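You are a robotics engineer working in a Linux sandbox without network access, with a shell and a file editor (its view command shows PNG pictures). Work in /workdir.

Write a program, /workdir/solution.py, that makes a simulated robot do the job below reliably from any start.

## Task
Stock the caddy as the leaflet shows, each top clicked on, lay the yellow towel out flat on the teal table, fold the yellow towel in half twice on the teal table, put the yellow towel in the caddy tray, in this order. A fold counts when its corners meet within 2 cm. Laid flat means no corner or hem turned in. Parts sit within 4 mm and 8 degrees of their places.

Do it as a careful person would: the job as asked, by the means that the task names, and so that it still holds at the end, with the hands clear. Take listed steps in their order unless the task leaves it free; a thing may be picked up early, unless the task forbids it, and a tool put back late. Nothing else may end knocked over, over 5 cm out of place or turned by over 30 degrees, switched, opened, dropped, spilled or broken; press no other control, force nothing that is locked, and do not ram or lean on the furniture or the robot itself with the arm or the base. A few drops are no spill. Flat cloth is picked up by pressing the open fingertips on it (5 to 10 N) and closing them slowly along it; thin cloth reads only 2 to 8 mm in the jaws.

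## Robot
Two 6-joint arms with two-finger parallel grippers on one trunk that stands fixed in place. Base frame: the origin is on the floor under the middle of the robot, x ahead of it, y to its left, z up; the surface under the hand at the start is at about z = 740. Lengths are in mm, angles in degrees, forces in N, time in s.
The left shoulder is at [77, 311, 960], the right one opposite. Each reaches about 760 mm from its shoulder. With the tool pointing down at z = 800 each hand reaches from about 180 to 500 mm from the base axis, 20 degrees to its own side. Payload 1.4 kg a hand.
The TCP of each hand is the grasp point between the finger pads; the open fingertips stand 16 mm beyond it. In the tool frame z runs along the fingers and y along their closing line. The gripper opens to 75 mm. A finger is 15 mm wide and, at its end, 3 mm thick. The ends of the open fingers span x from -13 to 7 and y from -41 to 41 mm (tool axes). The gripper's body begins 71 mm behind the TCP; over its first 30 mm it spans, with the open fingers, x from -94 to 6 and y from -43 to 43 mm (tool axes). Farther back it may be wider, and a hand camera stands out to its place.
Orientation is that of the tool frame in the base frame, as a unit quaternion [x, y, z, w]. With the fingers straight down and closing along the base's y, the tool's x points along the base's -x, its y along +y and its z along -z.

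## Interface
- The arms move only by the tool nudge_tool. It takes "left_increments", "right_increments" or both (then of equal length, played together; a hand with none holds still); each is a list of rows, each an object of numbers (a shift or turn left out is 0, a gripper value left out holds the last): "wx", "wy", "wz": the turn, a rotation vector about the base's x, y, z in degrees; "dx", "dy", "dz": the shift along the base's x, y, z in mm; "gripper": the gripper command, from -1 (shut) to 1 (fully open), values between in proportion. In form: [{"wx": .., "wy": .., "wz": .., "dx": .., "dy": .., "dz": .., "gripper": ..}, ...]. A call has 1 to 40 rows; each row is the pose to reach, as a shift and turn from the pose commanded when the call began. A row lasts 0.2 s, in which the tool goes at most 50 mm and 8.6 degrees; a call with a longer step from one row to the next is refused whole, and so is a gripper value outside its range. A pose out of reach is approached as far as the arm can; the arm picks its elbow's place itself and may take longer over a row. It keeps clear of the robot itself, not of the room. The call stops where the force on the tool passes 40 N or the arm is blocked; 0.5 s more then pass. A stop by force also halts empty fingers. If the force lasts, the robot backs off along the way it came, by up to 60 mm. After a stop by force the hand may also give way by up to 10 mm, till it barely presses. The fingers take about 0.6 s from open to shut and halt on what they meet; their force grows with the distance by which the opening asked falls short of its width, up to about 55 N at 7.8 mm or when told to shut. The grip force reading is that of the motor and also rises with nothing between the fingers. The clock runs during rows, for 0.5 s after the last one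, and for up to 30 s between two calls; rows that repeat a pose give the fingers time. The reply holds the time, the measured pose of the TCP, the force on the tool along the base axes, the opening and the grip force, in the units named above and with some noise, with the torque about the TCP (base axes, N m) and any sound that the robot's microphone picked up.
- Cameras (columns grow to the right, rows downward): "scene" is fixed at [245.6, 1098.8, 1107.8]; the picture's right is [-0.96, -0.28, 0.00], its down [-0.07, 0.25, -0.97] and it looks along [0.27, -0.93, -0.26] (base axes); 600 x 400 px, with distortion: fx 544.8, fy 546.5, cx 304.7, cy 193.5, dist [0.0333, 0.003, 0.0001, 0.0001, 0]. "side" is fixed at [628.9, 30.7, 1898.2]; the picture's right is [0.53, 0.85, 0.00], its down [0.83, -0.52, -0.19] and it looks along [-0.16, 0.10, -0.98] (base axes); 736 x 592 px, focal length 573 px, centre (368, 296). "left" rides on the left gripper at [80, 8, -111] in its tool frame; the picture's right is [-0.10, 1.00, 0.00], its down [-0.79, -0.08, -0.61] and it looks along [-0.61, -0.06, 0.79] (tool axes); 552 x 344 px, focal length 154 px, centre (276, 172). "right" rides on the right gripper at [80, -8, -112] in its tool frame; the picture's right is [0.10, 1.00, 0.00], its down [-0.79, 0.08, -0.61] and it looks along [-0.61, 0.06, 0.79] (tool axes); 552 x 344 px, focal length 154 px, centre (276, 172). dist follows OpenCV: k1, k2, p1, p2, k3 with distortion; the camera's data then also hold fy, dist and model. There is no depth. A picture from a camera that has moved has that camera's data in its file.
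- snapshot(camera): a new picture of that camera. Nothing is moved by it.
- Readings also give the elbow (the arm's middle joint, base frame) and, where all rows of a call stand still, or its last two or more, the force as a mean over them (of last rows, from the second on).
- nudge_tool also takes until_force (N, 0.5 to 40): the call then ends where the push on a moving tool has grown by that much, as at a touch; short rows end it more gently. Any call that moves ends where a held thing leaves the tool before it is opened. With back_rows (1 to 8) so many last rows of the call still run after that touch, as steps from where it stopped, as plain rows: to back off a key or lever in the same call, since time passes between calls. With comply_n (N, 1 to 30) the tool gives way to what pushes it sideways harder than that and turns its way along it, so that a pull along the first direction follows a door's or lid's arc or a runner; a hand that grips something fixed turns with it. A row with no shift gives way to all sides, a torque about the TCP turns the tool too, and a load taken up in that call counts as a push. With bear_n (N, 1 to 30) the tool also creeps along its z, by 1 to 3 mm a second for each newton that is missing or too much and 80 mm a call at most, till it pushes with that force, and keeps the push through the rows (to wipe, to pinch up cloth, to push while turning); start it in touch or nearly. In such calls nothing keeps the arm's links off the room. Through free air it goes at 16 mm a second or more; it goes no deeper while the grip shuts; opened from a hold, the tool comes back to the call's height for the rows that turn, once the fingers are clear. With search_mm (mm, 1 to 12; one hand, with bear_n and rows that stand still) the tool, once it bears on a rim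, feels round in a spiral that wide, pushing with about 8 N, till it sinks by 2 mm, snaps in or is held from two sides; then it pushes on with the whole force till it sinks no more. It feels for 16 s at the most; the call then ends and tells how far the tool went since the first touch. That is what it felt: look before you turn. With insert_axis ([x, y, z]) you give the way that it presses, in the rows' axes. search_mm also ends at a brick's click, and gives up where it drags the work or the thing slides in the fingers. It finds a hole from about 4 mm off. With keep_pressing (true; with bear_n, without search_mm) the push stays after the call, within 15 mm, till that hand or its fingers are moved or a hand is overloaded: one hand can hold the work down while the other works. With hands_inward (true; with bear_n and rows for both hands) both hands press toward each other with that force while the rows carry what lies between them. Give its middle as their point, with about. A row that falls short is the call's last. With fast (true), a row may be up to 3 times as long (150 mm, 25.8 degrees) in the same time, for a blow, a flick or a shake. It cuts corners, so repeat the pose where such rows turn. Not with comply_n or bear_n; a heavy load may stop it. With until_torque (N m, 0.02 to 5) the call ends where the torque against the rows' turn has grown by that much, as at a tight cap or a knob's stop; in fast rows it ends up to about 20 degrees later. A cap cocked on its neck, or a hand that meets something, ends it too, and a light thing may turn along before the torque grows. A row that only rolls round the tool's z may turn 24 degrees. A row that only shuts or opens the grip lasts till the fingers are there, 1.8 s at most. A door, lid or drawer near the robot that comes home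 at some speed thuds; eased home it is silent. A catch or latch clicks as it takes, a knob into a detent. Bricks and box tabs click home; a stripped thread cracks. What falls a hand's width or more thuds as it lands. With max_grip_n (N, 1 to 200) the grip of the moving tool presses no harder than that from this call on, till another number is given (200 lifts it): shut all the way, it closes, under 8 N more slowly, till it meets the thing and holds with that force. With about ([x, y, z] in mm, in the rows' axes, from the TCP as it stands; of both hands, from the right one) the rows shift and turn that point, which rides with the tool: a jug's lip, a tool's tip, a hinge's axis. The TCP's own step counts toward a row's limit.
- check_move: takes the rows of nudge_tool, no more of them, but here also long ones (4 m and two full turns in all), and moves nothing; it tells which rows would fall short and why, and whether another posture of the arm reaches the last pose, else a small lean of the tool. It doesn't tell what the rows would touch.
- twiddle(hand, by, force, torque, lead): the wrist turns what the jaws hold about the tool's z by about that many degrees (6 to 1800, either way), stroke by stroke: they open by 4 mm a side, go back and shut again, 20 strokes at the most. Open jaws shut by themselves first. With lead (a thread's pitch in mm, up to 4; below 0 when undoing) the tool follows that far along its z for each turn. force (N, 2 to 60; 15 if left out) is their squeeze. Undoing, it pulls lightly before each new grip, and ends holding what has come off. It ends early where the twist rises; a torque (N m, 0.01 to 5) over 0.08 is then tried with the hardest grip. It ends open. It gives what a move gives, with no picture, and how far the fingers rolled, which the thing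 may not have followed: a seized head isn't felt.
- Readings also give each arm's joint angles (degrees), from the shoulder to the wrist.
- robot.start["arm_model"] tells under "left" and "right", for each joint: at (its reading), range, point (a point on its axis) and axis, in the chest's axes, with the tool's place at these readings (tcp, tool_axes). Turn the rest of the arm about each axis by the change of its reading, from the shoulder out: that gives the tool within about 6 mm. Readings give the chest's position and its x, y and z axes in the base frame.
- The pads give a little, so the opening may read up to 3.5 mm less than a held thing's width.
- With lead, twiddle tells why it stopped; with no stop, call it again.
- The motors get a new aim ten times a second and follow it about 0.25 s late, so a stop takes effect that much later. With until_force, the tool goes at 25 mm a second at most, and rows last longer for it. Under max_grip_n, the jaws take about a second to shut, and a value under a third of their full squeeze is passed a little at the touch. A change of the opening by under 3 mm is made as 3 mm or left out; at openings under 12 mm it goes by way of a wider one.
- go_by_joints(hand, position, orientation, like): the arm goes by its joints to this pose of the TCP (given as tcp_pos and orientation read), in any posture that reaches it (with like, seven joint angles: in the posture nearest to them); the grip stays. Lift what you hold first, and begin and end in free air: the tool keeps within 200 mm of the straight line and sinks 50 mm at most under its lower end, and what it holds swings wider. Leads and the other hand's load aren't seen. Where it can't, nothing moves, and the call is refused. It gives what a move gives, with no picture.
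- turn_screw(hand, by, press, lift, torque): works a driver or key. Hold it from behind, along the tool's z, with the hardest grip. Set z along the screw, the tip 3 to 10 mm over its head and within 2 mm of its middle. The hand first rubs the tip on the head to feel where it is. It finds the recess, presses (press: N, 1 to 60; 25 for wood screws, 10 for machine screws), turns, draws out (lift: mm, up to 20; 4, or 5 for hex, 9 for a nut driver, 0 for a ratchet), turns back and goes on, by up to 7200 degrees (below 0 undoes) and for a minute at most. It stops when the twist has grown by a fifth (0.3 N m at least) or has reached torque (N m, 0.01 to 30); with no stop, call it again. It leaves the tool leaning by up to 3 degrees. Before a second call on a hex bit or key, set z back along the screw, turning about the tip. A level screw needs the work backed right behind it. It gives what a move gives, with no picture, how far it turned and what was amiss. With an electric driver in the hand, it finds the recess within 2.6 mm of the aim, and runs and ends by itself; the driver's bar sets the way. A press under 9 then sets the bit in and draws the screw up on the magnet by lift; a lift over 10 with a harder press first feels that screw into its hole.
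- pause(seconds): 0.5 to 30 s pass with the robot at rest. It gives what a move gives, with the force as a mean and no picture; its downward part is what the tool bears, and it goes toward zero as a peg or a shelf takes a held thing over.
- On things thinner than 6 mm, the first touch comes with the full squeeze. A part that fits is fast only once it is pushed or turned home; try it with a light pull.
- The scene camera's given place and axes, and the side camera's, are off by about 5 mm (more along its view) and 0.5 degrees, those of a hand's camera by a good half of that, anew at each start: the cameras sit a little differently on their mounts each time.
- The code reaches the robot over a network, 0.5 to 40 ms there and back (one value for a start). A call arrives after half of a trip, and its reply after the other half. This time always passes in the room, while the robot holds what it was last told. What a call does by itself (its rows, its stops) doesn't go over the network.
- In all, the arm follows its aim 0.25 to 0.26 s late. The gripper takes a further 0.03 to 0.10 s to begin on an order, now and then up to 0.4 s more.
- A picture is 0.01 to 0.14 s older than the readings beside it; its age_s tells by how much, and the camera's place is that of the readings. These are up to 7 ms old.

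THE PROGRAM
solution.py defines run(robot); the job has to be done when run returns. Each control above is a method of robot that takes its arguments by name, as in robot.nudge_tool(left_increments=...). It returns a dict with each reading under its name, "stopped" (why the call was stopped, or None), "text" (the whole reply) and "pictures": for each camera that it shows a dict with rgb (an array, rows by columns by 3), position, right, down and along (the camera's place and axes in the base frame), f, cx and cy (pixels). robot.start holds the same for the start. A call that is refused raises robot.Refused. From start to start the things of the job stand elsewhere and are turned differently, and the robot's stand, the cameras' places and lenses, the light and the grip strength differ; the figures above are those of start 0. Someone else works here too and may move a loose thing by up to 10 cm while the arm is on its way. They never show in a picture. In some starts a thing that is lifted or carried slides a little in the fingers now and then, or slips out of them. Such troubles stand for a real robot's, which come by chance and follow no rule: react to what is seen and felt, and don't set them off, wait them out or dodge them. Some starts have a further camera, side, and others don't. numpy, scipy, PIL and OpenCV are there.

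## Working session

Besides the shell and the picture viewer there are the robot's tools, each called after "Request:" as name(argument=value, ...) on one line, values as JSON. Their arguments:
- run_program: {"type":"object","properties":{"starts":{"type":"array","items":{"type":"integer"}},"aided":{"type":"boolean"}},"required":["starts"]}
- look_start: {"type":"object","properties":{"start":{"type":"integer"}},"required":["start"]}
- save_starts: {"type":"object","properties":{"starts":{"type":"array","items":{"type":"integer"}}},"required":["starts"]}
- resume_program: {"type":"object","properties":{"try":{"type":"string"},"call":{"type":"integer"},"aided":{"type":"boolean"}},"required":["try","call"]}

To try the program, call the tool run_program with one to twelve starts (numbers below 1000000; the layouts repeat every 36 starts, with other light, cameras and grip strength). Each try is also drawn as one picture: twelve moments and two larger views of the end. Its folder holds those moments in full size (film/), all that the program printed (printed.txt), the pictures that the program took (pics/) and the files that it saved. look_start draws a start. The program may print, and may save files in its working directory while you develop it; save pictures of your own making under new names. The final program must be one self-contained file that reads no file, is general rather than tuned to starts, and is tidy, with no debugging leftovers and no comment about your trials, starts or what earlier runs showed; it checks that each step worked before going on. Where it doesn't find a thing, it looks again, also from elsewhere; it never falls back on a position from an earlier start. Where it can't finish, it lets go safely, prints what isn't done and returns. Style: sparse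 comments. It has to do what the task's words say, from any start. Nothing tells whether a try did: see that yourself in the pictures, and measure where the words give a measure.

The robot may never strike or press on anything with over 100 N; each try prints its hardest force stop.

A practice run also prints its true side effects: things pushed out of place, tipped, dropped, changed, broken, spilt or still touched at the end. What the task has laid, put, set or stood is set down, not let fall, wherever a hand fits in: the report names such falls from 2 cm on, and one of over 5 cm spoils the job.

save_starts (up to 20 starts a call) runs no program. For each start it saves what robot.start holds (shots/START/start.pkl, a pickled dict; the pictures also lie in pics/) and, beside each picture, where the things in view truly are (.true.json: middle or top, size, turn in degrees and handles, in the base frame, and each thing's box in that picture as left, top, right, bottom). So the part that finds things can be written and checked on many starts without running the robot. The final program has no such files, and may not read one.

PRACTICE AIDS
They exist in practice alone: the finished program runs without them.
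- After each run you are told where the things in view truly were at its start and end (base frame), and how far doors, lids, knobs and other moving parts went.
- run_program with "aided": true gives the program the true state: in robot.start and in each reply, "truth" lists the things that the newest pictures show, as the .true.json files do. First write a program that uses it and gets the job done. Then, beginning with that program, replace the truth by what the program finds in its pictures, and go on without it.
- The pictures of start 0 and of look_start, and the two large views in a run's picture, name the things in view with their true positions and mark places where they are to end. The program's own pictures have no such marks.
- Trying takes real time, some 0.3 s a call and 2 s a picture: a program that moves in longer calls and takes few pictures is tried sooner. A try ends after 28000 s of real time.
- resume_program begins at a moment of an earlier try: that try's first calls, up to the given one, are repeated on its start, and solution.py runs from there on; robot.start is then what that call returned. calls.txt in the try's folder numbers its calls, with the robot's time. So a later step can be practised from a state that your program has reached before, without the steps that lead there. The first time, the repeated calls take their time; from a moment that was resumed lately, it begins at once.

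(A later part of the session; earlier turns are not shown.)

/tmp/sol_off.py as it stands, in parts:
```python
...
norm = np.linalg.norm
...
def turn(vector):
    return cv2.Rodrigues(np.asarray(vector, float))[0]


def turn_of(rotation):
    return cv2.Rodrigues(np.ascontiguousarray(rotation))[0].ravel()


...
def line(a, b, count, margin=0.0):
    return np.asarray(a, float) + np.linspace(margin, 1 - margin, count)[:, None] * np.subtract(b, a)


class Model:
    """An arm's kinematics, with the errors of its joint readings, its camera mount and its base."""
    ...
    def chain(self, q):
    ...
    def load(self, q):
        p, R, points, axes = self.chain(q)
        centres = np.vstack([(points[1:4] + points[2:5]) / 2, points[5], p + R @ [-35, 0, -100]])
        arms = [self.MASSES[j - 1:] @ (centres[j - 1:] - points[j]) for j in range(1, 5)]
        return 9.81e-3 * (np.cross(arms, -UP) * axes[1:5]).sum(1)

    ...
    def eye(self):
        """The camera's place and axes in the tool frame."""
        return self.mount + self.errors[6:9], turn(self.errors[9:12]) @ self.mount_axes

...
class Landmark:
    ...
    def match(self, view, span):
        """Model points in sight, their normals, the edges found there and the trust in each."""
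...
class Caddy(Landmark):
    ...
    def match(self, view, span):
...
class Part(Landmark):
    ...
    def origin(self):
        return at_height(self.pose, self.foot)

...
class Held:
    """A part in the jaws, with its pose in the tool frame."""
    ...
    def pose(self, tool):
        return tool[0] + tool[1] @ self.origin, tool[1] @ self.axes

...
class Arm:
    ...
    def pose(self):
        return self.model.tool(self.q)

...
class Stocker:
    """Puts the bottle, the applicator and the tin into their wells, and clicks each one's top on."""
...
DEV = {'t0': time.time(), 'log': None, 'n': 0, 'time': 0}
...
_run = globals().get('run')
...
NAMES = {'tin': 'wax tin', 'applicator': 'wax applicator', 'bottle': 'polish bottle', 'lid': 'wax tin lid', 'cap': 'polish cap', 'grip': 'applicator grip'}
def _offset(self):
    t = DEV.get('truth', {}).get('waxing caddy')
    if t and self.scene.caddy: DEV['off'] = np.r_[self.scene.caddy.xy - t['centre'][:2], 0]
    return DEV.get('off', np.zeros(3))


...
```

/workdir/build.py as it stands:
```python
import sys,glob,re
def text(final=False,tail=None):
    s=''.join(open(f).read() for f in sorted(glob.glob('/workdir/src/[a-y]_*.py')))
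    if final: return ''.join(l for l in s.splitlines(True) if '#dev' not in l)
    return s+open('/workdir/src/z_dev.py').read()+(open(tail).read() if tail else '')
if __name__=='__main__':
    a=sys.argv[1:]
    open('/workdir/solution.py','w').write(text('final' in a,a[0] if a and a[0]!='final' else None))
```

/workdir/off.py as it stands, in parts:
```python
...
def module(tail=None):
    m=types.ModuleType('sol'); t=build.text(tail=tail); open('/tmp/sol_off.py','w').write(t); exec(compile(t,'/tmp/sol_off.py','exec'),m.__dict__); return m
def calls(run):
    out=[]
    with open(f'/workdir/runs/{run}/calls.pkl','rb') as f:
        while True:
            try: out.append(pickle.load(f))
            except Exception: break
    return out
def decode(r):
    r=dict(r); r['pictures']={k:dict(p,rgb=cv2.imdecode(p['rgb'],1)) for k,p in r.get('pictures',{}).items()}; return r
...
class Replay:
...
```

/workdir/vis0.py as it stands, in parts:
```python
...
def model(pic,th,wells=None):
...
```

```bash
cd /workdir; cat > t20.py <<'E'
from off import *
for s,rng in ((0,range(168,184)),(4,None),(18,None),(27,None),(22,range(143,158))):
    c=calls(f'008_start{s}')
    if rng is None:
        import re
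        L=[l for l in open(f'runs/008_start{s}/notes.txt')]
        k=[i for i,l in enumerate(L) if 'placed grip' in l][0]
        n=int(re.match(r'\[(\d+)',L[k]).group(1)); rng=range(n-16,n+1)
    print('==',s)
    for i in rng:
        n,a,r=c[i]
        t={x['name']:x for x in r['truth']}
        g,ap=t.get('applicator grip'),t.get('wax applicator')
        print(i,n,r.get('heard',''),r.get('left_contact_force'),g and (g['centre'],g.get('tilt'),g['size']),ap and (ap['centre'],ap.get('tilt')))
E
python3 t20.py | cut -c1-200
```

```text
== 0
168 snapshot  None ([418.0, 192.0, 809.0], 1, [30.0, 30.0, 28.0]) ([419.0, 192.0, 767.0], 0)
169 nudge_tool  [-0.6, 0.8, 0.1] ([420.0, 190.0, 810.0], 1, [30.0, 30.0, 28.0]) ([419.0, 192.0, 767.0], 0)
170 snapshot  None ([420.0, 190.0, 810.0], 1, [30.0, 30.0, 28.0]) ([419.0, 192.0, 767.0], 0)
171 nudge_tool  [1.8, 0.5, -0.5] ([418.0, 191.0, 808.0], 1, [30.0, 30.0, 28.0]) ([419.0, 192.0, 767.0], 0)
172 nudge_tool  [-4.8, 1.5, 2.0] ([415.0, 194.0, 800.0], 1, [30.0, 30.0, 28.0]) ([419.0, 192.0, 767.0], 0)
173 nudge_tool  [1.3, -0.3, 6.9] ([415.0, 194.0, 800.0], 0, [30.0, 30.0, 28.0]) ([420.0, 192.0, 767.0], 0)
174 nudge_tool  [-2.1, 0.3, 8.9] ([415.0, 194.0, 800.0], 1, [30.0, 30.0, 28.0]) ([420.0, 192.0, 767.0], 0)
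175 nudge_tool  [-1.1, 1.9, 11.8] ([415.0, 193.0, 800.0], 1, [30.0, 30.0, 28.0]) ([420.0, 192.0, 767.0], 0)
176 nudge_tool  [-1.8, 0.8, 16.8] ([416.0, 193.0, 800.0], 1, [30.0, 30.0, 28.0]) ([420.0, 192.0, 767.0], 0)
177 nudge_tool  [-0.9, 0.6, 20.4] ([416.0, 193.0, 799.0], 1, [30.0, 30.0, 28.0]) ([421.0, 192.0, 767.0], 0)
178 nudge_tool  [-1.5, 0.3, 24.7] ([416.0, 193.0, 799.0], 2, [30.0, 30.0, 28.0]) ([421.0, 192.0, 767.0], 0)
179 nudge_tool  [-1.9, 0.5, 26.5] ([416.0, 193.0, 799.0], 2, [30.0, 30.0, 28.0]) ([421.0, 192.0, 767.0], 0)
180 nudge_tool  [-0.7, 0.6, 29.8] ([416.0, 193.0, 799.0], 2, [30.0, 30.0, 28.0]) ([421.0, 192.0, 767.0], 0)
181 nudge_tool  [-0.2, 0.0, -1.5] ([343.0, 199.0, 762.0], 85, [30.0, 30.0, 28.0]) ([421.0, 192.0, 767.0], 0)
182 nudge_tool  [1.6, 0.1, -0.4] ([343.0, 199.0, 762.0], 85, [30.0, 30.0, 28.0]) ([421.0, 192.0, 767.0], 0)
183 snapshot  None ([343.0, 199.0, 762.0], 85, [30.0, 30.0, 28.0]) ([421.0, 192.0, 767.0], 0)
== 4
180 nudge_tool  [-2.2, 1.1, -2.9] ([471.0, 191.0, 821.0], 1, [30.0, 30.0, 28.0]) ([469.0, 192.0, 767.0], 0)
181 snapshot  None ([471.0, 191.0, 821.0], 1, [30.0, 30.0, 28.0]) ([469.0, 192.0, 767.0], 0)
182 nudge_tool  [-0.2, 0.6, -0.6] ([470.0, 191.0, 814.0], 1, [30.0, 30.0, 28.0]) ([469.0, 192.0, 767.0], 0)
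183 snapshot  None ([470.0, 191.0, 814.0], 1, [30.0, 30.0, 28.0]) ([469.0, 192.0, 767.0], 0)
184 nudge_tool  [-1.7, 0.3, 0.4] ([468.0, 192.0, 809.0], 1, [30.0, 30.0, 28.0]) ([469.0, 192.0, 767.0], 0)
185 snapshot  None ([468.0, 192.0, 809.0], 1, [30.0, 30.0, 28.0]) ([469.0, 192.0, 767.0], 0)
186 nudge_tool  [1.1, 0.0, 3.6] ([467.0, 193.0, 800.0], 1, [30.0, 30.0, 28.0]) ([469.0, 192.0, 767.0], 0)
187 nudge_tool  [2.8, -1.2, 7.3] ([467.0, 193.0, 800.0], 1, [30.0, 30.0, 28.0]) ([470.0, 192.0, 767.0], 0)
188 nudge_tool  [-4.9, 1.6, 11.2] ([467.0, 193.0, 800.0], 0, [30.0, 30.0, 28.0]) ([470.0, 192.0, 767.0], 0)
189 nudge_tool  [0.4, -0.5, 14.6] ([468.0, 193.0, 800.0], 0, [30.0, 30.0, 28.0]) ([470.0, 192.0, 767.0], 0)
190 nudge_tool  [-1.2, -0.2, 19.0] ([468.0, 193.0, 800.0], 0, [30.0, 30.0, 28.0]) ([470.0, 191.0, 767.0], 0)
191 nudge_tool  [-0.8, 0.4, 22.0] ([468.0, 193.0, 800.0], 1, [30.0, 30.0, 28.0]) ([471.0, 191.0, 767.0], 0)
192 nudge_tool  [-1.0, 0.6, 23.8] ([468.0, 193.0, 799.0], 1, [30.0, 30.0, 28.0]) ([471.0, 191.0, 767.0], 0)
193 nudge_tool  [0.4, 0.0, 1.2] ([463.0, 195.0, 794.0], 33, [30.0, 30.0, 28.0]) ([471.0, 192.0, 767.0], 0)
194 nudge_tool  [0.8, 0.6, -1.5] ([467.0, 196.0, 794.0], 25, [30.0, 30.0, 28.0]) ([471.0, 192.0, 767.0], 0)
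195 nudge_tool  [1.3, 0.4, -0.5] ([467.0, 196.0, 794.0], 25, [30.0, 30.0, 28.0]) ([471.0, 192.0, 767.0], 0)
196 snapshot  None ([467.0, 196.0, 794.0], 25, [30.0, 30.0, 28.0]) ([471.0, 192.0, 767.0], 0)
== 18
110 snapshot  None ([421.0, 290.0, 821.0], 1, [30.0, 30.0, 28.0]) ([419.0, 292.0, 767.0], 0)
111 nudge_tool  [-0.6, 0.5, 1.6] ([421.0, 290.0, 812.0], 1, [30.0, 30.0, 28.0]) ([419.0, 292.0, 767.0], 0)
112 snapshot  None ([421.0, 290.0, 812.0], 1, [30.0, 30.0, 28.0]) ([419.0, 292.0, 767.0], 0)
113 nudge_tool  [0.4, -0.6, 0.4] ([419.0, 291.0, 807.0], 0, [30.0, 30.0, 28.0]) ([419.0, 292.0, 767.0], 0)
114 snapshot  None ([419.0, 291.0, 807.0], 0, [30.0, 30.0, 28.0]) ([419.0, 292.0, 767.0], 0)
115 nudge_tool  [-4.2, 0.3, 2.2] ([416.0, 293.0, 800.0], 1, [30.0, 30.0, 28.0]) ([419.0, 292.0, 767.0], 0)
116 nudge_tool  [1.0, -0.2, 7.5] ([416.0, 293.0, 800.0], 0, [30.0, 30.0, 28.0]) ([420.0, 292.0, 767.0], 0)
117 nudge_tool  [-2.0, -0.8, 10.3] ([416.0, 293.0, 800.0], 1, [30.0, 30.0, 28.0]) ([420.0, 292.0, 767.0], 0)
118 nudge_tool  [-1.2, -0.3, 14.4] ([416.0, 293.0, 800.0], 1, [30.0, 30.0, 28.0]) ([420.0, 292.0, 767.0], 0)
119 nudge_tool  [-3.6, -0.3, 17.7] ([416.0, 293.0, 799.0], 1, [30.0, 30.0, 28.0]) ([420.0, 292.0, 767.0], 0)
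120 nudge_tool  [-0.7, -0.9, 21.1] ([417.0, 293.0, 799.0], 2, [30.0, 30.0, 28.0]) ([421.0, 292.0, 767.0], 0)
121 nudge_tool  [-2.0, 0.0, 24.3] ([417.0, 293.0, 799.0], 3, [30.0, 30.0, 28.0]) ([421.0, 292.0, 767.0], 0)
122 nudge_tool  [-1.5, -0.2, 25.7] ([416.0, 293.0, 799.0], 4, [30.0, 30.0, 28.0]) ([421.0, 292.0, 767.0], 0)
123 nudge_tool  [0.7, -0.1, 5.7] ([413.0, 293.0, 794.0], 33, [30.0, 30.0, 28.0]) ([421.0, 292.0, 767.0], 0)
124 nudge_tool  [0.7, 1.0, -1.8] ([415.0, 294.0, 794.0], 27, [30.0, 30.0, 28.0]) ([421.0, 292.0, 767.0], 0)
125 nudge_tool  [1.9, -0.5, -1.7] ([415.0, 294.0, 794.0], 27, [30.0, 30.0, 28.0]) ([421.0, 292.0, 767.0], 0)
126 snapshot  None ([415.0, 294.0, 794.0], 27, [30.0, 30.0, 28.0]) ([421.0, 292.0, 767.0], 0)
== 27
133 nudge_tool  [1.1, 1.0, 1.4] ([470.0, 242.0, 811.0], 0, [30.0, 30.0, 28.0]) ([470.0, 242.0, 767.0], 0)
134 snapshot  None ([470.0, 242.0, 811.0], 0, [30.0, 30.0, 28.0]) ([470.0, 242.0, 767.0], 0)
135 nudge_tool  [2.0, 0.8, -0.6] ([467.0, 242.0, 808.0], 0, [30.0, 30.0, 28.0]) ([470.0, 242.0, 767.0], 0)
136 snapshot  None ([467.0, 242.0, 808.0], 0, [30.0, 30.0, 28.0]) ([470.0, 242.0, 767.0], 0)
137 nudge_tool  [0.4, 0.0, -2.4] ([467.0, 242.0, 807.0], 0, [30.0, 30.0, 28.0]) ([470.0, 242.0, 767.0], 0)
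138 nudge_tool  [-2.2, 0.1, 1.5] ([464.0, 244.0, 800.0], 1, [30.0, 30.0, 28.0]) ([470.0, 242.0, 767.0], 0)
139 nudge_tool  [0.7, -1.5, 6.2] ([464.0, 244.0, 800.0], 0, [30.0, 30.0, 28.0]) ([470.0, 242.0, 767.0], 0)
140 nudge_tool  [-0.3, 0.5, 8.2] ([464.0, 244.0, 800.0], 0, [30.0, 30.0, 28.0]) ([470.0, 242.0, 767.0], 0)
141 nudge_tool  [-1.1, -0.6, 12.1] ([464.0, 244.0, 800.0], 0, [30.0, 30.0, 28.0]) ([470.0, 242.0, 767.0], 0)
142 nudge_tool  [-2.5, -0.4, 15.4] ([464.0, 244.0, 800.0], 1, [30.0, 30.0, 28.0]) ([471.0, 242.0, 767.0], 0)
143 nudge_tool  [0.2, -0.2, 20.1] ([464.0, 244.0, 800.0], 1, [30.0, 30.0, 28.0]) ([471.0, 242.0, 767.0], 0)
144 nudge_tool  [-0.6, 0.7, 23.2] ([464.0, 244.0, 799.0], 1, [30.0, 30.0, 28.0]) ([471.0, 242.0, 767.0], 0)
145 nudge_tool  [-0.9, -0.4, 26.2] ([464.0, 244.0, 799.0], 1, [30.0, 30.0, 28.0]) ([471.0, 242.0, 767.0], 0)
146 nudge_tool  [-0.1, -0.9, 28.9] ([464.0, 244.0, 799.0], 2, [30.0, 30.0, 28.0]) ([471.0, 242.0, 767.0], 0)
147 nudge_tool  [-3.8, -0.1, -1.9] ([401.0, 238.0, 762.0], 83, [30.0, 30.0, 28.0]) ([471.0, 242.0, 767.0], 0)
148 nudge_tool  [-3.5, -0.8, -1.6] ([401.0, 238.0, 762.0], 83, [30.0, 30.0, 28.0]) ([471.0, 242.0, 767.0], 0)
149 snapshot  None ([401.0, 238.0, 762.0], 83, [30.0, 30.0, 28.0]) ([471.0, 242.0, 767.0], 0)
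== 22
143 snapshot  None ([418.0, 43.0, 808.0], 0, [30.0, 30.0, 28.0]) ([419.0, 43.0, 767.0], 0)
144 nudge_tool  [-1.9, 1.7, 0.4] ([419.0, 42.0, 809.0], 0, [30.0, 30.0, 28.0]) ([419.0, 43.0, 767.0], 0)
145 snapshot  None ([419.0, 42.0, 809.0], 0, [30.0, 30.0, 28.0]) ([419.0, 43.0, 767.0], 0)
146 nudge_tool  [-1.3, 0.7, 2.3] ([419.0, 43.0, 798.0], 1, [30.0, 30.0, 28.0]) ([419.0, 43.0, 767.0], 0)
147 nudge_tool  [1.2, -1.6, 2.7] ([419.0, 43.0, 791.0], 1, [30.0, 30.0, 28.0]) ([419.0, 43.0, 767.0], 0)
148 nudge_tool  [0.9, -0.1, 7.5] ([419.0, 43.0, 791.0], 0, [30.0, 30.0, 28.0]) ([419.0, 43.0, 767.0], 0)
149 nudge_tool  [1.0, -1.8, 11.6] ([419.0, 43.0, 791.0], 0, [30.0, 30.0, 28.0]) ([419.0, 43.0, 767.0], 0)
150 nudge_tool  [-1.2, 0.4, 14.5] ([419.0, 43.0, 791.0], 0, [30.0, 30.0, 28.0]) ([419.0, 43.0, 767.0], 0)
151 nudge_tool snap [0.9, -0.9, 17.1] ([419.0, 43.0, 790.0], 0, [30.0, 30.0, 28.0]) ([419.0, 43.0, 767.0], 0)
152 nudge_tool  [-0.2, -0.1, 22.1] ([419.0, 43.0, 790.0], 0, [30.0, 30.0, 28.0]) ([419.0, 43.0, 767.0], 0)
153 nudge_tool  [0.3, -0.5, 25.0] ([419.0, 43.0, 790.0], 0, [30.0, 30.0, 28.0]) ([419.0, 43.0, 767.0], 0)
154 nudge_tool  [0.0, 0.0, 27.3] ([420.0, 43.0, 790.0], 0, [30.0, 30.0, 28.0]) ([419.0, 43.0, 767.0], 0)
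155 nudge_tool  [-3.2, 1.3, -2.9] ([420.0, 43.0, 790.0], 0, [30.0, 30.0, 28.0]) ([420.0, 43.0, 767.0], 0)
156 nudge_tool  [-3.0, 2.6, -1.2] ([420.0, 43.0, 790.0], 0, [30.0, 30.0, 28.0]) ([420.0, 43.0, 767.0], 0)
157 snapshot  None ([420.0, 43.0, 790.0], 0, [30.0, 30.0, 28.0]) ([420.0, 43.0, 767.0], 0)
```

```bash
cd /workdir; cat > t21.py <<'E'
from off import *
m=module()
np.set_printoptions(precision=2,suppress=True,linewidth=200)
from scipy.spatial.transform import Rotation as Ro
rows=[]
for s in (22,0,4,18):
    c=calls(f'008_start{s}'); st=decode(c[0][2])
    M=m.Model(st,'left'); J=M.JOINTS
    q=np.radians(st['left_joint angles'])[J]
    p,R=M.chain(q)[:2]; qc=q.copy()
    def ik(p,R,q):
        for _ in range(30):
            got,fr,pts,ax=M.chain(q); miss=np.r_[p-got,200*m.turn_of(R@fr.T)]
            if m.norm(miss)<0.005: break
            Jm=np.r_[np.cross(ax,got-pts).T,200*ax.T]; q=q+np.linalg.solve(Jm.T@Jm+1*np.eye(6),Jm.T@miss)
        return q
    for i,(n,a,r) in enumerate(c[1:],1):
        if n!='nudge_tool' or 'left_increments' not in a: continue
        if r['stopped'] or 'out of reach' in r['text']: break
        qs=[qc]
        for row in a['left_increments']:
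            pp=p+[row['dx'],row['dy'],row['dz']]; RR=m.turn(np.radians([row['wx'],row['wy'],row['wz']]))@R
            qs.append(ik(pp,RR,qs[-1]))
        p,R,qc=pp,RR,qs[-1]
        qn=np.radians(r['left_joint angles'])[J]
        rows.append((s,i,np.degrees(qc-qn),np.degrees(qn-q),np.degrees(np.array(qs)),r['left_contact_force'],M.load(qn)))
        q=qn
pickle.dump(rows,open('/tmp/lag.pkl','wb'))
for r in rows[:60]: print(r[0],r[1],'lag',r[2],'moved',r[3],r[5])
E
python3 t21.py
```

```text
22 1 lag [ 0.1   0.24 -0.3   0.32 -0.5  -0.  ] moved [-45.6 -14.4  12.7   2.3   0.4 -45.4] [0.7, -0.4, 0.2]
22 4 lag [-0.14 -0.21  0.3  -0.26  0.11 -0.24] moved [ -5.   -1.7  14.6 -23.7   9.  -51. ] [-0.4, -0.2, 0.0]
22 7 lag [ 0.13 -0.05  0.27 -0.31  0.15  0.01] moved [ -2.4  -1.9  14.9 -24.4 -20.8 115.7] [2.2, 2.0, 0.8]
22 10 lag [ 0.04  0.15 -0.16  0.01 -0.   -0.14] moved [ 25.5  22.1 -29.3  42.2  13.  -22.2] [-1.3, 1.1, -0.3]
22 13 lag [-0.14  0.19  0.09 -0.46 -0.07 -0.18] moved [  4.2   3.2 -15.6 -28.3   1.4 -36.1] [-2.5, 0.4, -0.9]
22 16 lag [ 0.21  0.08  0.18 -0.06  0.08 -0.16] moved [ 17.7   9.  -13.    9.2  -5.6 -10.6] [-2.1, 2.5, -1.3]
22 19 lag [0.49 0.02 0.04 0.04 0.34 0.27] moved [ 11.6 -31.2  46.6   4.   12.4 -40.1] [-1.5, 1.9, -0.3]
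22 23 lag [ 0.01  0.19  0.23 -0.13 -0.27 -0.1 ] moved [  3.4  33.4 -38.9  -3.2  -9.3  46.7] [1.2, -0.5, 0.1]
22 25 lag [-0.15  0.35  0.2  -0.36 -0.45 -0.35] moved [  0.1   4.9   7.9 -12.6  -0.2   0.2] [0.7, -0.1, 0.7]
22 27 lag [-0.13  0.74 -0.67  0.34 -0.06 -0.15] moved [-0.2  0.5  0.9 -1.7 -0.5 -0.5] [0.1, -0.3, 0.5]
22 28 lag [-0.11  0.71 -0.82  0.52  0.23  0.15] moved [ 0.   0.4 -0.7  0.5  0.1 -0.1] [-1.7, 1.4, 0.5]
22 29 lag [-0.11  0.41 -0.62  0.52  0.23 -0.05] moved [ 0.   0.3 -0.2  0.   0.   0.2] [0.2, -0.1, 0.6]
22 31 lag [-0.04 -0.41 -1.29  0.72  0.23  0.12] moved [-0.1 -0.6 -0.5  2.4  0.  -0.2] [-0.5, -0.7, -3.0]
22 32 lag [-0.08 -0.34  0.21 -0.21  0.01 -0.01] moved [-23.   16.5 -38.9  20.6   0.7   0.3] [-3.2, 2.7, -0.5]
22 34 lag [-0.17 -0.3  -0.1   0.1  -0.18 -0.2 ] moved [-0.4 -0.1  3.8 -3.  -0.4 -0.2] [11.2, -6.6, -1.6]
22 36 lag [-0.29 -0.44 -0.6   0.36 -0.4  -0.29] moved [-0.1  0.1  0.1  0.1  0.  -0.1] [0.7, -0.2, -0.7]
22 38 lag [ 0.02 -0.53 -0.11 -0.2  -0.11 -0.24] moved [-0.4  0.  -0.9  0.8 -0.5 -0.1] [-2.1, 0.7, -1.9]
22 40 lag [ 0.05 -0.67  0.08 -0.29  0.11 -0.06] moved [ 0.2  0.   0.4 -0.5  0.1  0. ] [-5.1, 3.0, -2.8]
22 42 lag [ 0.03 -0.46 -0.74  0.25 -0.05 -0.03] moved [ 0.2 -0.3  0.9 -0.6  0.4  0.1] [4.8, -2.7, -0.1]
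22 44 lag [ 0.17 -0.11 -1.08  0.61  0.02  0.05] moved [ 0.  -0.1 -0.5  0.2 -0.2  0.1] [9.8, -6.1, -2.0]
22 46 lag [ 0.31  0.05 -1.02  0.61  0.14  0.18] moved [ 0.   0.1 -0.4  0.4 -0.1  0. ] [-2.5, 1.3, -1.7]
22 47 lag [ 0.06  0.51 -0.87  1.97 -0.32 -0.08] moved [ 0.4  1.3  1.9 -2.7  0.6  0.4] [-0.4, 1.5, 0.0]
22 48 lag [ 0.17  0.91 -0.19  1.09 -0.3   0.03] moved [ 0.   0.   1.  -1.2  0.   0. ] [3.1, -1.6, 2.0]
22 49 lag [ 0.17  2.38  0.14  1.52 -0.28 -0.07] moved [ 0.  -0.1  0.5 -0.4  0.   0.1] [-0.5, 2.1, 3.2]
22 50 lag [ 0.1   0.74 -1.18  1.01 -0.44 -0.04] moved [  0.   -1.5 -14.2  14.7   0.1  -0.1] [-3.9, 2.6, -1.1]
22 51 lag [  0.22   5.23 -11.49   5.81  -0.13   0.18] moved [ -0.1   6.2 -16.8  11.6  -0.3  -0.2] [-4.9, 2.6, -1.7]
22 53 lag [  0.06  40.2  -82.42  42.33   0.2   -0.22] moved [ 31.6  -7.1  33.2 -37.5  -0.4   0.4] [-0.1, -0.2, -0.1]
22 55 lag [ -0.11  46.29 -94.21  48.39   0.05  -0.32] moved [ 0.2  1.7  6.3 -7.7  0.5 -0.1] [-0.6, 0.1, 0.5]
22 57 lag [ -0.13  46.29 -94.8   48.8    0.04  -0.39] moved [-0.2  0.9  0.8 -1.1 -0.1 -0.1] [-5.7, 9.5, 1.2]
22 58 lag [ -0.05  45.22 -92.4   47.49   0.03  -0.36] moved [-0.1  0.3 -1.4  0.9  0.  -0.1] [-0.5, -1.4, -0.8]
22 59 lag [ -0.05  44.82 -92.2   47.39   0.03  -0.26] moved [ 0.   0.4 -0.2  0.1  0.  -0.1] [0.6, -3.1, 0.6]
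22 61 lag [ -0.07  43.58 -90.87  46.61   0.02  -0.28] moved [ 0.  -1.  -0.4  2.1  0.   0. ] [0.7, -0.1, -0.8]
22 62 lag [   0.01   48.74 -101.02   51.75    0.01   -0.04] moved [-31.6 -16.7   4.8  11.2   0.2  -0.4] [1.8, -1.2, 1.4]
22 64 lag [   0.04   51.64 -105.91   54.16    0.09   -0.12] moved [-0.2 -0.3  2.2 -1.9 -0.1 -0.1] [1.1, -1.0, 0.1]
22 66 lag [   0.03   52.3  -107.49   54.91    0.04   -0.16] moved [ 0.   0.   1.2 -0.7  0.1  0. ] [1.4, -1.6, 0.0]
22 68 lag [  -0.02   51.75 -105.99   54.23    0.02   -0.1 ] moved [ 0.   0.1 -0.7  0.2  0.  -0.1] [-2.2, 1.2, -0.2]
22 70 lag [  -0.02   53.73 -109.02   56.57    0.17    0.1 ] moved [ 0.   1.8  1.1 -0.7 -0.2 -0.2] [0.0, -0.4, 1.5]
22 71 lag [  -0.08   58.18 -116.25   61.73    0.19    0.15] moved [ 0.1 -1.1  3.1 -4.4  0.   0. ] [4.3, -1.6, 5.0]
22 72 lag [  -0.08   60.7  -117.71   64.17    0.08   -0.16] moved [ 0.  -0.3  0.6 -0.6  0.1  0.3] [3.5, -1.7, 7.4]
22 73 lag [  -0.08   62.83 -118.97   66.11    0.08   -0.16] moved [ 0.   0.1  0.4 -0.1  0.   0. ] [1.3, -1.2, 9.8]
22 74 lag [  -0.08   64.95 -119.73   67.75    0.07   -0.06] moved [ 0.   0.1 -0.1  0.2  0.  -0.1] [-5.0, 2.0, 12.8]
22 75 lag [  -0.08   67.27 -120.99   69.89    0.17    0.04] moved [ 0.  -0.1  0.4 -0.3 -0.1 -0.1] [1.0, -0.7, 17.2]
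22 76 lag [  -0.08   69.3  -122.05   71.63    0.16    0.04] moved [0.  0.2 0.2 0.1 0.  0. ] [0.5, -0.8, 20.9]
22 77 lag [  -0.08   71.12 -122.41   72.97    0.26    0.03] moved [ 0.   0.4 -0.5  0.5 -0.1  0. ] [-0.4, 0.1, 24.7]
22 78 lag [  -0.08   72.75 -123.27   74.71    0.26    0.03] moved [0.  0.6 0.  0.1 0.  0. ] [-0.6, 0.7, 27.3]
22 79 lag [   0.01   54.7  -113.16   58.23    0.09    0.04] moved [-0.1 -2.  -1.5  2.3  0.2  0. ] [1.4, 0.4, -0.5]
22 80 lag [  -0.03   51.93 -107.54   55.18   -0.12    0.  ] moved [ 0.  -0.3 -3.1  3.6  0.2  0. ] [0.6, -0.2, -0.8]
22 82 lag [  -0.14   96.2  -198.33  102.32    0.04   -0.18] moved [-63.7 -44.1  45.3  18.1   0.4 -12.6] [0.4, -0.1, 0.1]
22 97 lag [   0.14   88.27 -181.68   93.55    0.26    0.04] moved [ 90.1  31.3  -8.6 -50.8  -0.8  13.4] [1.2, -1.8, 0.5]
22 99 lag [   0.32   91.3  -188.15   97.01    0.14    0.23] moved [ 0.2  4.7  3.5 -8.4  0.5  0.2] [-2.9, 3.9, 1.7]
22 101 lag [   0.12   91.3  -187.77   96.63    0.05    0.25] moved [ 0.4  0.6  0.  -0.6  0.   0.2] [0.1, 0.4, 1.5]
22 102 lag [   0.12   90.99 -187.18   96.36   -0.04    0.16] moved [-0.2  0.3 -0.2 -0.1  0.   0.1] [-0.6, 1.2, -0.7]
22 103 lag [   0.02   90.99 -187.18   96.36   -0.04    0.06] moved [0.1 0.  0.  0.  0.  0.1] [-0.6, 1.1, -0.2]
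22 105 lag [   0.1    89.48 -185.57   95.58   -0.05    0.14] moved [-0.1 -1.2 -0.9  2.8  0.  -0.1] [-1.2, 1.3, -2.3]
22 106 lag [  -0.19   92.04 -188.93   96.96    0.     -0.09] moved [-21.4  -6.3   1.5   3.8  -0.2  -0.4] [5.5, -3.7, -0.2]
22 108 lag [  -0.01   92.85 -190.89   98.19   -0.05    0.  ] moved [-0.6  2.   1.1 -2.6  0.1 -0.6] [-0.2, -0.8, 0.2]
22 110 lag [   0.11   94.46 -192.36  101.81    0.4     0.1 ] moved [ 0.   1.6  0.4 -1.9 -0.4  0. ] [2.0, -2.0, -0.1]
22 111 lag [   0.07   94.9  -193.26  102.05    0.33    0.15] moved [ 0.1  1.5  0.5 -1.8  0.1  0. ] [2.1, -0.1, 2.6]
22 112 lag [   0.17   96.79 -194.05  104.54    0.41    0.25] moved [-0.1  0.1  0.   0.  -0.1 -0.1] [1.7, -2.1, 7.2]
22 113 lag [   0.13   91.51 -189.04   97.34    0.22    0.03] moved [ 0.  -3.7 -1.8  5.6  0.2  0.2] [-0.4, 0.8, -1.3]
```

```bash
cd /workdir; sed -i 's/        qs=\[qc\]/        qs=[ik(p,R,q)]/' t21.py; python3 t21.py > /tmp/o.txt; cat > t22.py <<'E'
import pickle,numpy as np
import matplotlib; matplotlib.use('Agg'); import matplotlib.pyplot as plt
rows=pickle.load(open('/tmp/lag.pkl','rb'))
rows=[r for r in rows if abs(r[5][2])<3.2 and np.abs(r[2]).max()<3]
print(len(rows))
fig,ax=plt.subplots(2,3,figsize=(15,9))
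for j in range(6):
    a=ax.flat[j]
    for s,c in zip((22,0,4,18),'rgbk'):
        R=[r for r in rows if r[0]==s]
        x=np.array([r[3][j] for r in R]); y=np.array([r[2][j] for r in R])
        a.plot(np.arcsinh(x*3),y,c+'.')
    a.set_title(f'joint {j}: lag vs asinh(3*moved)'); a.grid(); a.set_ylim(-1.5,1.5)
plt.tight_layout(); plt.savefig('v/lag.png',dpi=70)
E
python3 t22.py
```

```text
Traceback (most recent call last):
  File "/workdir/t22.py", line 2, in <module>
    import matplotlib; matplotlib.use('Agg'); import matplotlib.pyplot as plt
    ^^^^^^^^^^^^^^^^^
ModuleNotFoundError: No module named 'matplotlib'
```

```bash
cd /workdir; cat > plot.py <<'E'
import numpy as np,cv2
COL=[(0,0,220),(0,150,0),(220,0,0),(0,0,0),(0,140,255),(200,0,200),(150,150,0)]
def scatter(series,title='',xl=None,yl=None,size=(420,320),lines=False):
    W,H=size; im=np.full((H,W,3),255,np.uint8)
    X=np.concatenate([s[0] for s in series]); Y=np.concatenate([s[1] for s in series])
    xl=xl or (X.min(),X.max()+1e-9); yl=yl or (Y.min(),Y.max()+1e-9)
    f=lambda x,y:(int(35+(x-xl[0])/(xl[1]-xl[0])*(W-45)),int(H-22-(y-yl[0])/(yl[1]-yl[0])*(H-42)))
    for t in np.linspace(0,1,7):
        x=xl[0]+t*(xl[1]-xl[0]); y=yl[0]+t*(yl[1]-yl[0])
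        cv2.line(im,f(x,yl[0]),f(x,yl[1]),(220,)*3); cv2.line(im,f(xl[0],y),f(xl[1],y),(220,)*3)
        cv2.putText(im,'%.3g'%x,(f(x,0)[0]-12,H-6),0,0.33,(0,0,0)); cv2.putText(im,'%.3g'%y,(1,f(0,y)[1]+3),0,0.33,(0,0,0))
    for k,(x,y) in enumerate(series):
        P=[f(a,b) for a,b in zip(x,y)]
        for p in P: cv2.circle(im,p,1 if not lines else 2,COL[k%7],-1)
        if lines: cv2.polylines(im,[np.array(P,np.int32)],False,COL[k%7])
    cv2.putText(im,title,(40,13),0,0.45,(0,0,0)); return im
def tile(ims,n):
    ims=list(ims); h=max(i.shape[0] for i in ims); w=max(i.shape[1] for i in ims)
    ims=[np.pad(i,((0,h-i.shape[0]),(0,w-i.shape[1]),(0,0))) for i in ims]
    ims+= [np.zeros_like(ims[0])]*(-len(ims)%n)
    return np.vstack([np.hstack(ims[i:i+n]) for i in range(0,len(ims),n)])
E
cat > t22.py <<'E'
import pickle,numpy as np
from plot import *
rows=pickle.load(open('/tmp/lag.pkl','rb'))
rows=[r for r in rows if abs(r[5][2])<3.2 and np.abs(r[2]).max()<3]
print(len(rows)); ims=[]
for j in range(6):
    S=[]
    for s in (22,0,4,18):
        R=[r for r in rows if r[0]==s]
        S.append((np.arcsinh(3*np.array([r[3][j] for r in R])),np.array([r[2][j] for r in R])))
    ims.append(scatter(S,f'joint {j}: lag vs asinh(3 moved)',(-6,6),(-1.5,1.5)))
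cv2.imwrite('v/lag.png',tile(ims,3))
E
python3 t22.py
```

```text
336
```

View /workdir/v/lag.png

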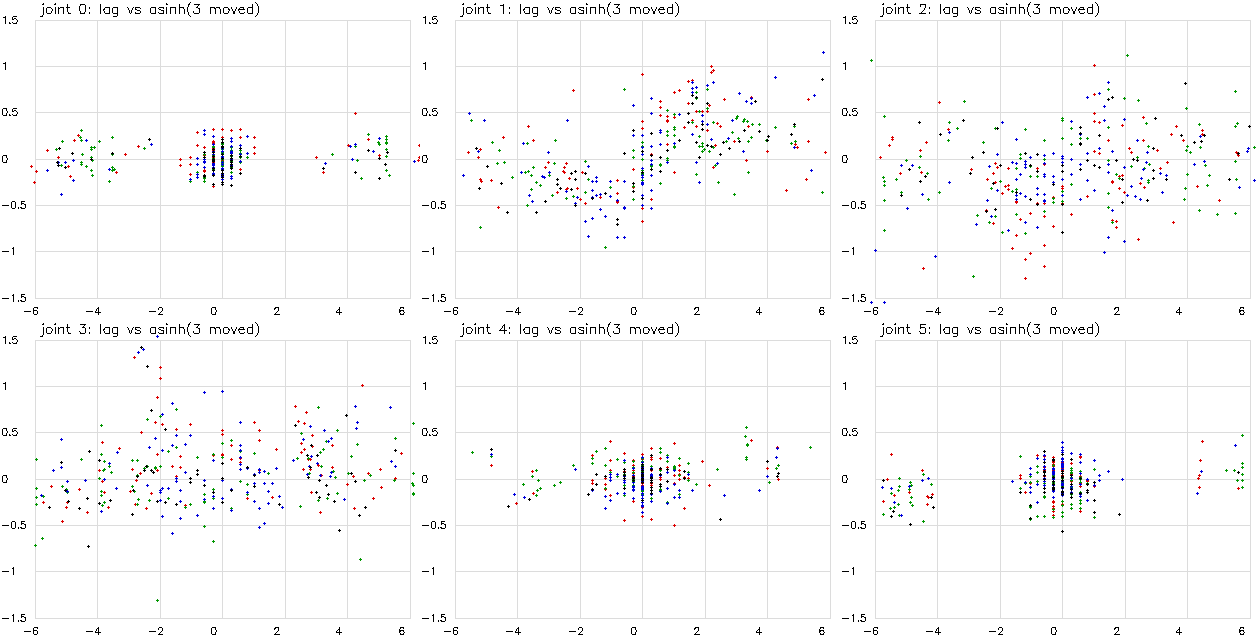

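```bash
cd /workdir; cat > t23.py <<'E'
from off import *
m=module()
np.set_printoptions(precision=1,suppress=True,linewidth=200)
for run in sys.argv[1:]:
    c=calls(run); last={}; rel={}
    st=decode(c[0][2]); M={s:m.Model(st,s) for s in ('left','right')}; rd=dict(st); res=[]
    print('==',run,len(c))
    for i,(n,a,r) in enumerate(c):
        rd.update(r)
        if 'left_tcp_pos' in r:
            res.append(M['left'].chain(np.radians(r['left_joint angles'])[m.Model.JOINTS])[0]-r['left_tcp_pos'])
        for t in r.get('truth',[]):
            if 'centre' not in t: continue
            p=np.array(t['centre']); nm=t['name']
            held=[s for s in M if np.linalg.norm(np.array(rd[s+'_tcp_pos'])-p)<70 and rd[s+'_gripper_force']>20]
            if held:
                s=held[0]; P,R=M[s].chain(np.radians(rd[s+'_joint angles'])[m.Model.JOINTS])[:2]
                v=(p-P)@R
                if nm in rel and np.linalg.norm(v-rel[nm][0])>2.5 and abs(rd[s+'_contact_force'][2])<4 and i-rel[nm][1]<3: print(' in hand',i,nm,v-rel[nm][0],t.get('tilt'))
                rel[nm]=(v,i)
            elif nm in last and np.linalg.norm(p-last[nm][0])>6 and not last[nm][1]: print(' moved',i,rd['time'],nm,last[nm][0],p,t.get('tilt'))
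            last[nm]=(p,bool(held))
    res=np.array(res); print('fk residual',res.mean(0),np.round(res.std(0)*10))
E
python3 t23.py 008_start{0,3,4,18,22,27}
```

```text
== 008_start0 256
 in hand 51 polish cap [-0.4  0.2 -3.2] 1
 in hand 58 polish bottle [ 0.3  0.2 -4.2] 0
 in hand 78 wax applicator [-0.2 -1.4 -5. ] 2
 in hand 95 wax applicator [-0.3 -2.5 -1. ] 28
 in hand 99 wax applicator [ 3.4  2.2 -1.6] 18
 in hand 101 wax applicator [-2.5 -0.7 -0.1] 1
 in hand 107 wax applicator [ 3.5  1.9 -0.5] 19
 in hand 115 wax applicator [3.2 0.8 1.2] 19
 in hand 123 wax applicator [ 3.9  0.2 -1.8] 18
 in hand 131 wax applicator [ 2.9  2.3 -1. ] 19
 in hand 139 wax applicator [ 3.1  1.7 -1.1] 19
 in hand 157 applicator grip [-1.2 -1.9 -1.6] 1
 in hand 159 wax applicator [ -6.   -1.3 -11.1] 0
 in hand 161 wax applicator [-1.9 -0.9 -1.7] 0
 in hand 169 wax applicator [2.4 1.3 0.8] 0
 in hand 171 wax applicator [-2.5 -0.8 -1.8] 0
 in hand 172 wax applicator [-7.2 -0.7 -6. ] 0
 moved 212 256.7 wax tin [366. 107. 767.] [366.  98. 766.] 90
 in hand 223 wax tin lid [ 1.7 -4.7 -3. ] 0
 in hand 225 wax tin [-10.6  -0.1 -10.7] 90
 in hand 236 wax tin lid [ 0.1 -2.2 -2. ] 1
 in hand 238 applicator grip [ -3.   -0.2 -12.9] 83
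 in hand 244 applicator grip [ -0.4   0.5 -10.3] 83
 in hand 245 applicator grip [-0.5  0.3 -7.7] 83
 in hand 246 applicator grip [-1.2  0.8 -5.4] 83
 in hand 247 applicator grip [-1.7  0.2 -6. ] 84
fk residual [-0. -0.  0.] [3. 2. 3.]
== 008_start3 194
 in hand 32 polish bottle [ 3.4  3.9 -3. ] 1
 in hand 103 polish cap [ 0.4  5.  -2.5] 0
 in hand 128 wax applicator [-2.   1.7 -1.1] 1
fk residual [ 0.1 -0.   0. ] [2. 2. 2.]
== 008_start4 245
 in hand 74 polish cap [-3.9 -4.5 -0.9] 1
 in hand 103 wax applicator [-2.7 -3.9 -1.2] 1
 in hand 150 wax applicator [ 0.5 -2.3  1.2] 2
 in hand 182 wax applicator [-3.9 -1.1 -6.7] 0
 in hand 184 wax applicator [-5.3 -1.5 -4.1] 0
 in hand 186 wax applicator [-6.1  0.4 -7.9] 0
 in hand 193 wax applicator [-4.9 -0.4 -1.5] 0
 in hand 193 applicator grip [ 2.1 -0.6  1.4] 33
 in hand 205 wax tin [-2.8 -6.5 -2.8] 2
 in hand 226 wax tin lid [ 2.3 -0.3  1.3] 1
 in hand 227 wax tin lid [-4.5 -5.6 -1.7] 1
 in hand 229 wax tin [-11.    0.7 -14.4] 0
 in hand 231 wax tin [-4.9 -0.7  1.4] 0
 in hand 233 wax tin [-3.5  1.5 -6.1] 0
 in hand 234 wax tin [-2.   0.  -6.6] 0
fk residual [-0.   0.1 -0.1] [2. 3. 3.]
== 008_start18 174
 in hand 31 polish bottle [ 0.6 -5.3  0.5] 1
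 in hand 53 applicator grip [-3.4 -0.4  9.3] 0
 in hand 54 polish cap [ 1.1 -9.1 -0.9] 0
 in hand 80 wax applicator [  1.6 -12.   -0.7] 1
 in hand 109 applicator grip [ 1.  -8.  -1.5] 1
 in hand 111 wax applicator [-3.1  0.1 -8.1] 0
 in hand 113 wax applicator [-4.7 -1.9 -3.2] 0
 in hand 115 wax applicator [-6.8 -2.3 -5.7] 0
 in hand 136 wax tin [-1.5 -4.7  0.8] 1
 in hand 155 wax tin lid [-3.6 -0.  -0. ] 1
 in hand 159 wax tin [-6.6  0.4  2.8] 0
 in hand 159 wax tin lid [-2.   0.5 -2.1] 8
 in hand 162 wax tin [-4.7 -1.7 -8.8] 0
 in hand 163 wax tin [-2.2 -1.6 -6.3] 0
fk residual [-0. -0. -0.] [2. 2. 2.]
== 008_start22 218
 in hand 32 polish bottle [-2.1 -0.8 -1.8] 1
 in hand 62 polish cap [-4.  -2.7 -2.8] 0
 in hand 92 wax applicator [-3.3 -1.6  0.7] 1
 in hand 106 wax applicator [-1.8 -2.5 -1.3] 1
 in hand 125 applicator grip [-4.1  4.5  0.7] 0
 in hand 138 applicator grip [-3.7 -1.4 -1.1] 1
 in hand 146 wax applicator [ -5.7  -1.2 -10.7] 0
 in hand 147 wax applicator [-0.8 -0.4 -6.2] 0
 in hand 165 wax tin [ 0.7 -1.4  5.9] 0
 in hand 166 wax tin [-0.8 -2.7 -2.3] 2
 in hand 185 wax tin lid [-4.6 -0.7  0.9] 0
 in hand 198 wax tin lid [-2.5 -0.2 -2.6] 0
 in hand 200 wax tin [ 3.8  1.4 -4.1] 0
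 in hand 202 wax tin [-4.5 -0.1 -8.2] 0
 in hand 206 wax tin [  0.3   0.2 -13.1] 0
 in hand 207 wax tin [-0.1  0.7 -3.6] 0
fk residual [ 0. -0.  0.] [3. 3. 3.]
== 008_start27 275
 in hand 30 polish bottle [-4.1  2.  -2.2] 1
 in hand 43 polish bottle [-0.3 -2.3 -1. ] 0
 in hand 67 polish cap [-0.8 -4.7  0.8] 1
 in hand 96 wax applicator [-0.1 -3.2 -2.6] 1
 in hand 125 wax applicator [-2.4  0.5 -5.9] 0
 in hand 129 wax applicator [-5.1 -0.6 -2.3] 0
 in hand 133 wax applicator [ 3.6 -0.2  0.8] 0
 in hand 135 wax applicator [-3.3 -1.3 -1.7] 0
 in hand 138 wax applicator [-7.3 -2.  -6.4] 0
 in hand 159 wax tin [ 0.1 -1.2 -3.2] 1
 in hand 161 applicator grip [-3.  -2.9 -8.9] 88
 in hand 186 wax tin [ 5.  -1.4  5.8] 36
 in hand 186 applicator grip [ 7.2 -3.   6.9] 84
 in hand 198 wax tin lid [-0.1 -1.8 -4.2] 1
 in hand 217 wax tin [14.5 -0.2  0.7] 45
 in hand 217 wax tin lid [ 7.7 -2.7 -0. ] 60
 in hand 217 applicator grip [16.4 -1.4  0. ] 84
 in hand 218 wax tin [-7.6  5.8 -0.9] 61
 in hand 218 applicator grip [-7.8  3.9  1.5] 84
 in hand 220 wax tin [ 3.8  4.7 -0.2] 76
 in hand 220 wax tin lid [2.6 0.6 0.3] 64
 in hand 220 applicator grip [2.7 1.  2.9] 83
 in hand 221 wax tin [1.3 0.9 2.5] 78
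 in hand 224 wax tin [2.  1.5 2.8] 78
 in hand 224 applicator grip [1.1 1.7 3.4] 82
 in hand 225 wax tin [-0.2  0.7  3.3] 78
 in hand 228 wax tin [1.9 0.7 3.4] 78
 in hand 228 applicator grip [2.1 0.7 2.1] 81
 in hand 232 wax tin [2.  1.8 3.5] 78
 in hand 232 wax tin lid [2.6 1.  0.7] 63
 in hand 232 applicator grip [0.7 0.9 3.4] 80
 in hand 236 wax tin [2.  1.  4.1] 79
 in hand 236 wax tin lid [2.6 0.3 1.1] 63
 in hand 236 applicator grip [0.4 1.2 5.2] 82
 in hand 240 wax tin [1.5 0.9 4.5] 79
 in hand 240 applicator grip [-0.1  2.3  5.6] 82
 in hand 244 wax tin [ 1.7 -0.3  3.1] 78
 in hand 244 applicator grip [ 0.8 -0.2  3.7] 82
 in hand 247 wax tin [1.7 1.2 3.6] 78
 in hand 247 applicator grip [1.3 0.4 3. ] 80
 in hand 251 wax tin [2.8 0.5 1.9] 78
 in hand 251 applicator grip [0.2 1.1 3.7] 82
 in hand 255 wax tin [2.  1.4 3.2] 80
 in hand 255 applicator grip [0.1 2.8 3.5] 80
 in hand 259 wax tin [0.5 0.9 4.2] 80
 in hand 259 applicator grip [-1.7  1.2  5.3] 83
 in hand 263 wax tin [1.3 0.  3. ] 81
 in hand 263 applicator grip [-0.4  1.2  4. ] 83
fk residual [ 0.  -0.1 -0. ] [3. 2. 3.]
```

```bash
cd /workdir; cat > t24.py <<'E'
from off import *
import io,contextlib
m=module()
run=sys.argv[1]; S=[]
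rob=Replay(run,m)
def pack(view): return dict(rgb=cv2.imencode('.png',view.rgb.astype(np.uint8))[1],q=view.q,opening=view.opening,play=view.play.copy(),errors=view.model.errors.copy(),fingers=view.model.fingers,f=view.focal,c=view.centre)
oi=m.Held.__init__
def hi(self,part,tool): oi(self,part,tool); self.zero=(self.origin.copy(),self.axes.copy())
m.Held.__init__=hi
oa=m.Stocker.aim
def aim(self,arm,view,foot):
    t=m.DEV['truth'].get(m.NAMES[arm.held.name])
    S.append(dict(kind='held',n=m.DEV['n'],side=arm.side,name=arm.held.name,zero=arm.held.zero,view=pack(view),truth=t,off=m._offset(self.cell),caddy=self.scene.caddy.pose.copy(),parts={k:(p.xy,p.foot) for k,p in self.scene.parts.items()}))
    return oa(self,arm,view,foot)
m.Stocker.aim=aim
os_=m.Stocker.still_there
def st(self,arm,part):
    sn=arm.snap
    def snap():
        v=sn(); st.v=v; st.rgb=v.rgb; return v
    arm.snap=snap; xy=part.xy; n=m.DEV['n']
    reg=self.scene.register
    def register(v):
        reg(v); self.scene.register=reg
        S.append(dict(kind='stand',n=n+1,side=arm.side,name=part.name,xy=xy,view=pack(v),truth=m.DEV['truth'].get(m.NAMES[part.name]),off=m._offset(self.cell)))
    self.scene.register=register
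    try: return os_(self,arm,part)
    finally: del arm.snap
m.Stocker.still_there=st
try:
    with contextlib.redirect_stdout(io.StringIO()): m._run(rob)
except End as e: print(e)
start={k:v for k,v in rob.start.items()}
for p in start['pictures'].values(): p['rgb']=None
pickle.dump((start,S),open(f'/tmp/S_{run}.pkl','wb')); print(run,len(S))
E
time (for p in "0 3" "4 18" "22 27"; do for s in $p; do python3 t24.py 008_start$s & done; wait; done)
```

```text
008_start3 27
008_start0 43
008_start18 34
008_start4 40
008_start27 51
008_start22 44
real	0m48.128s
user	1m22.992s
sys	0m0.984s
```

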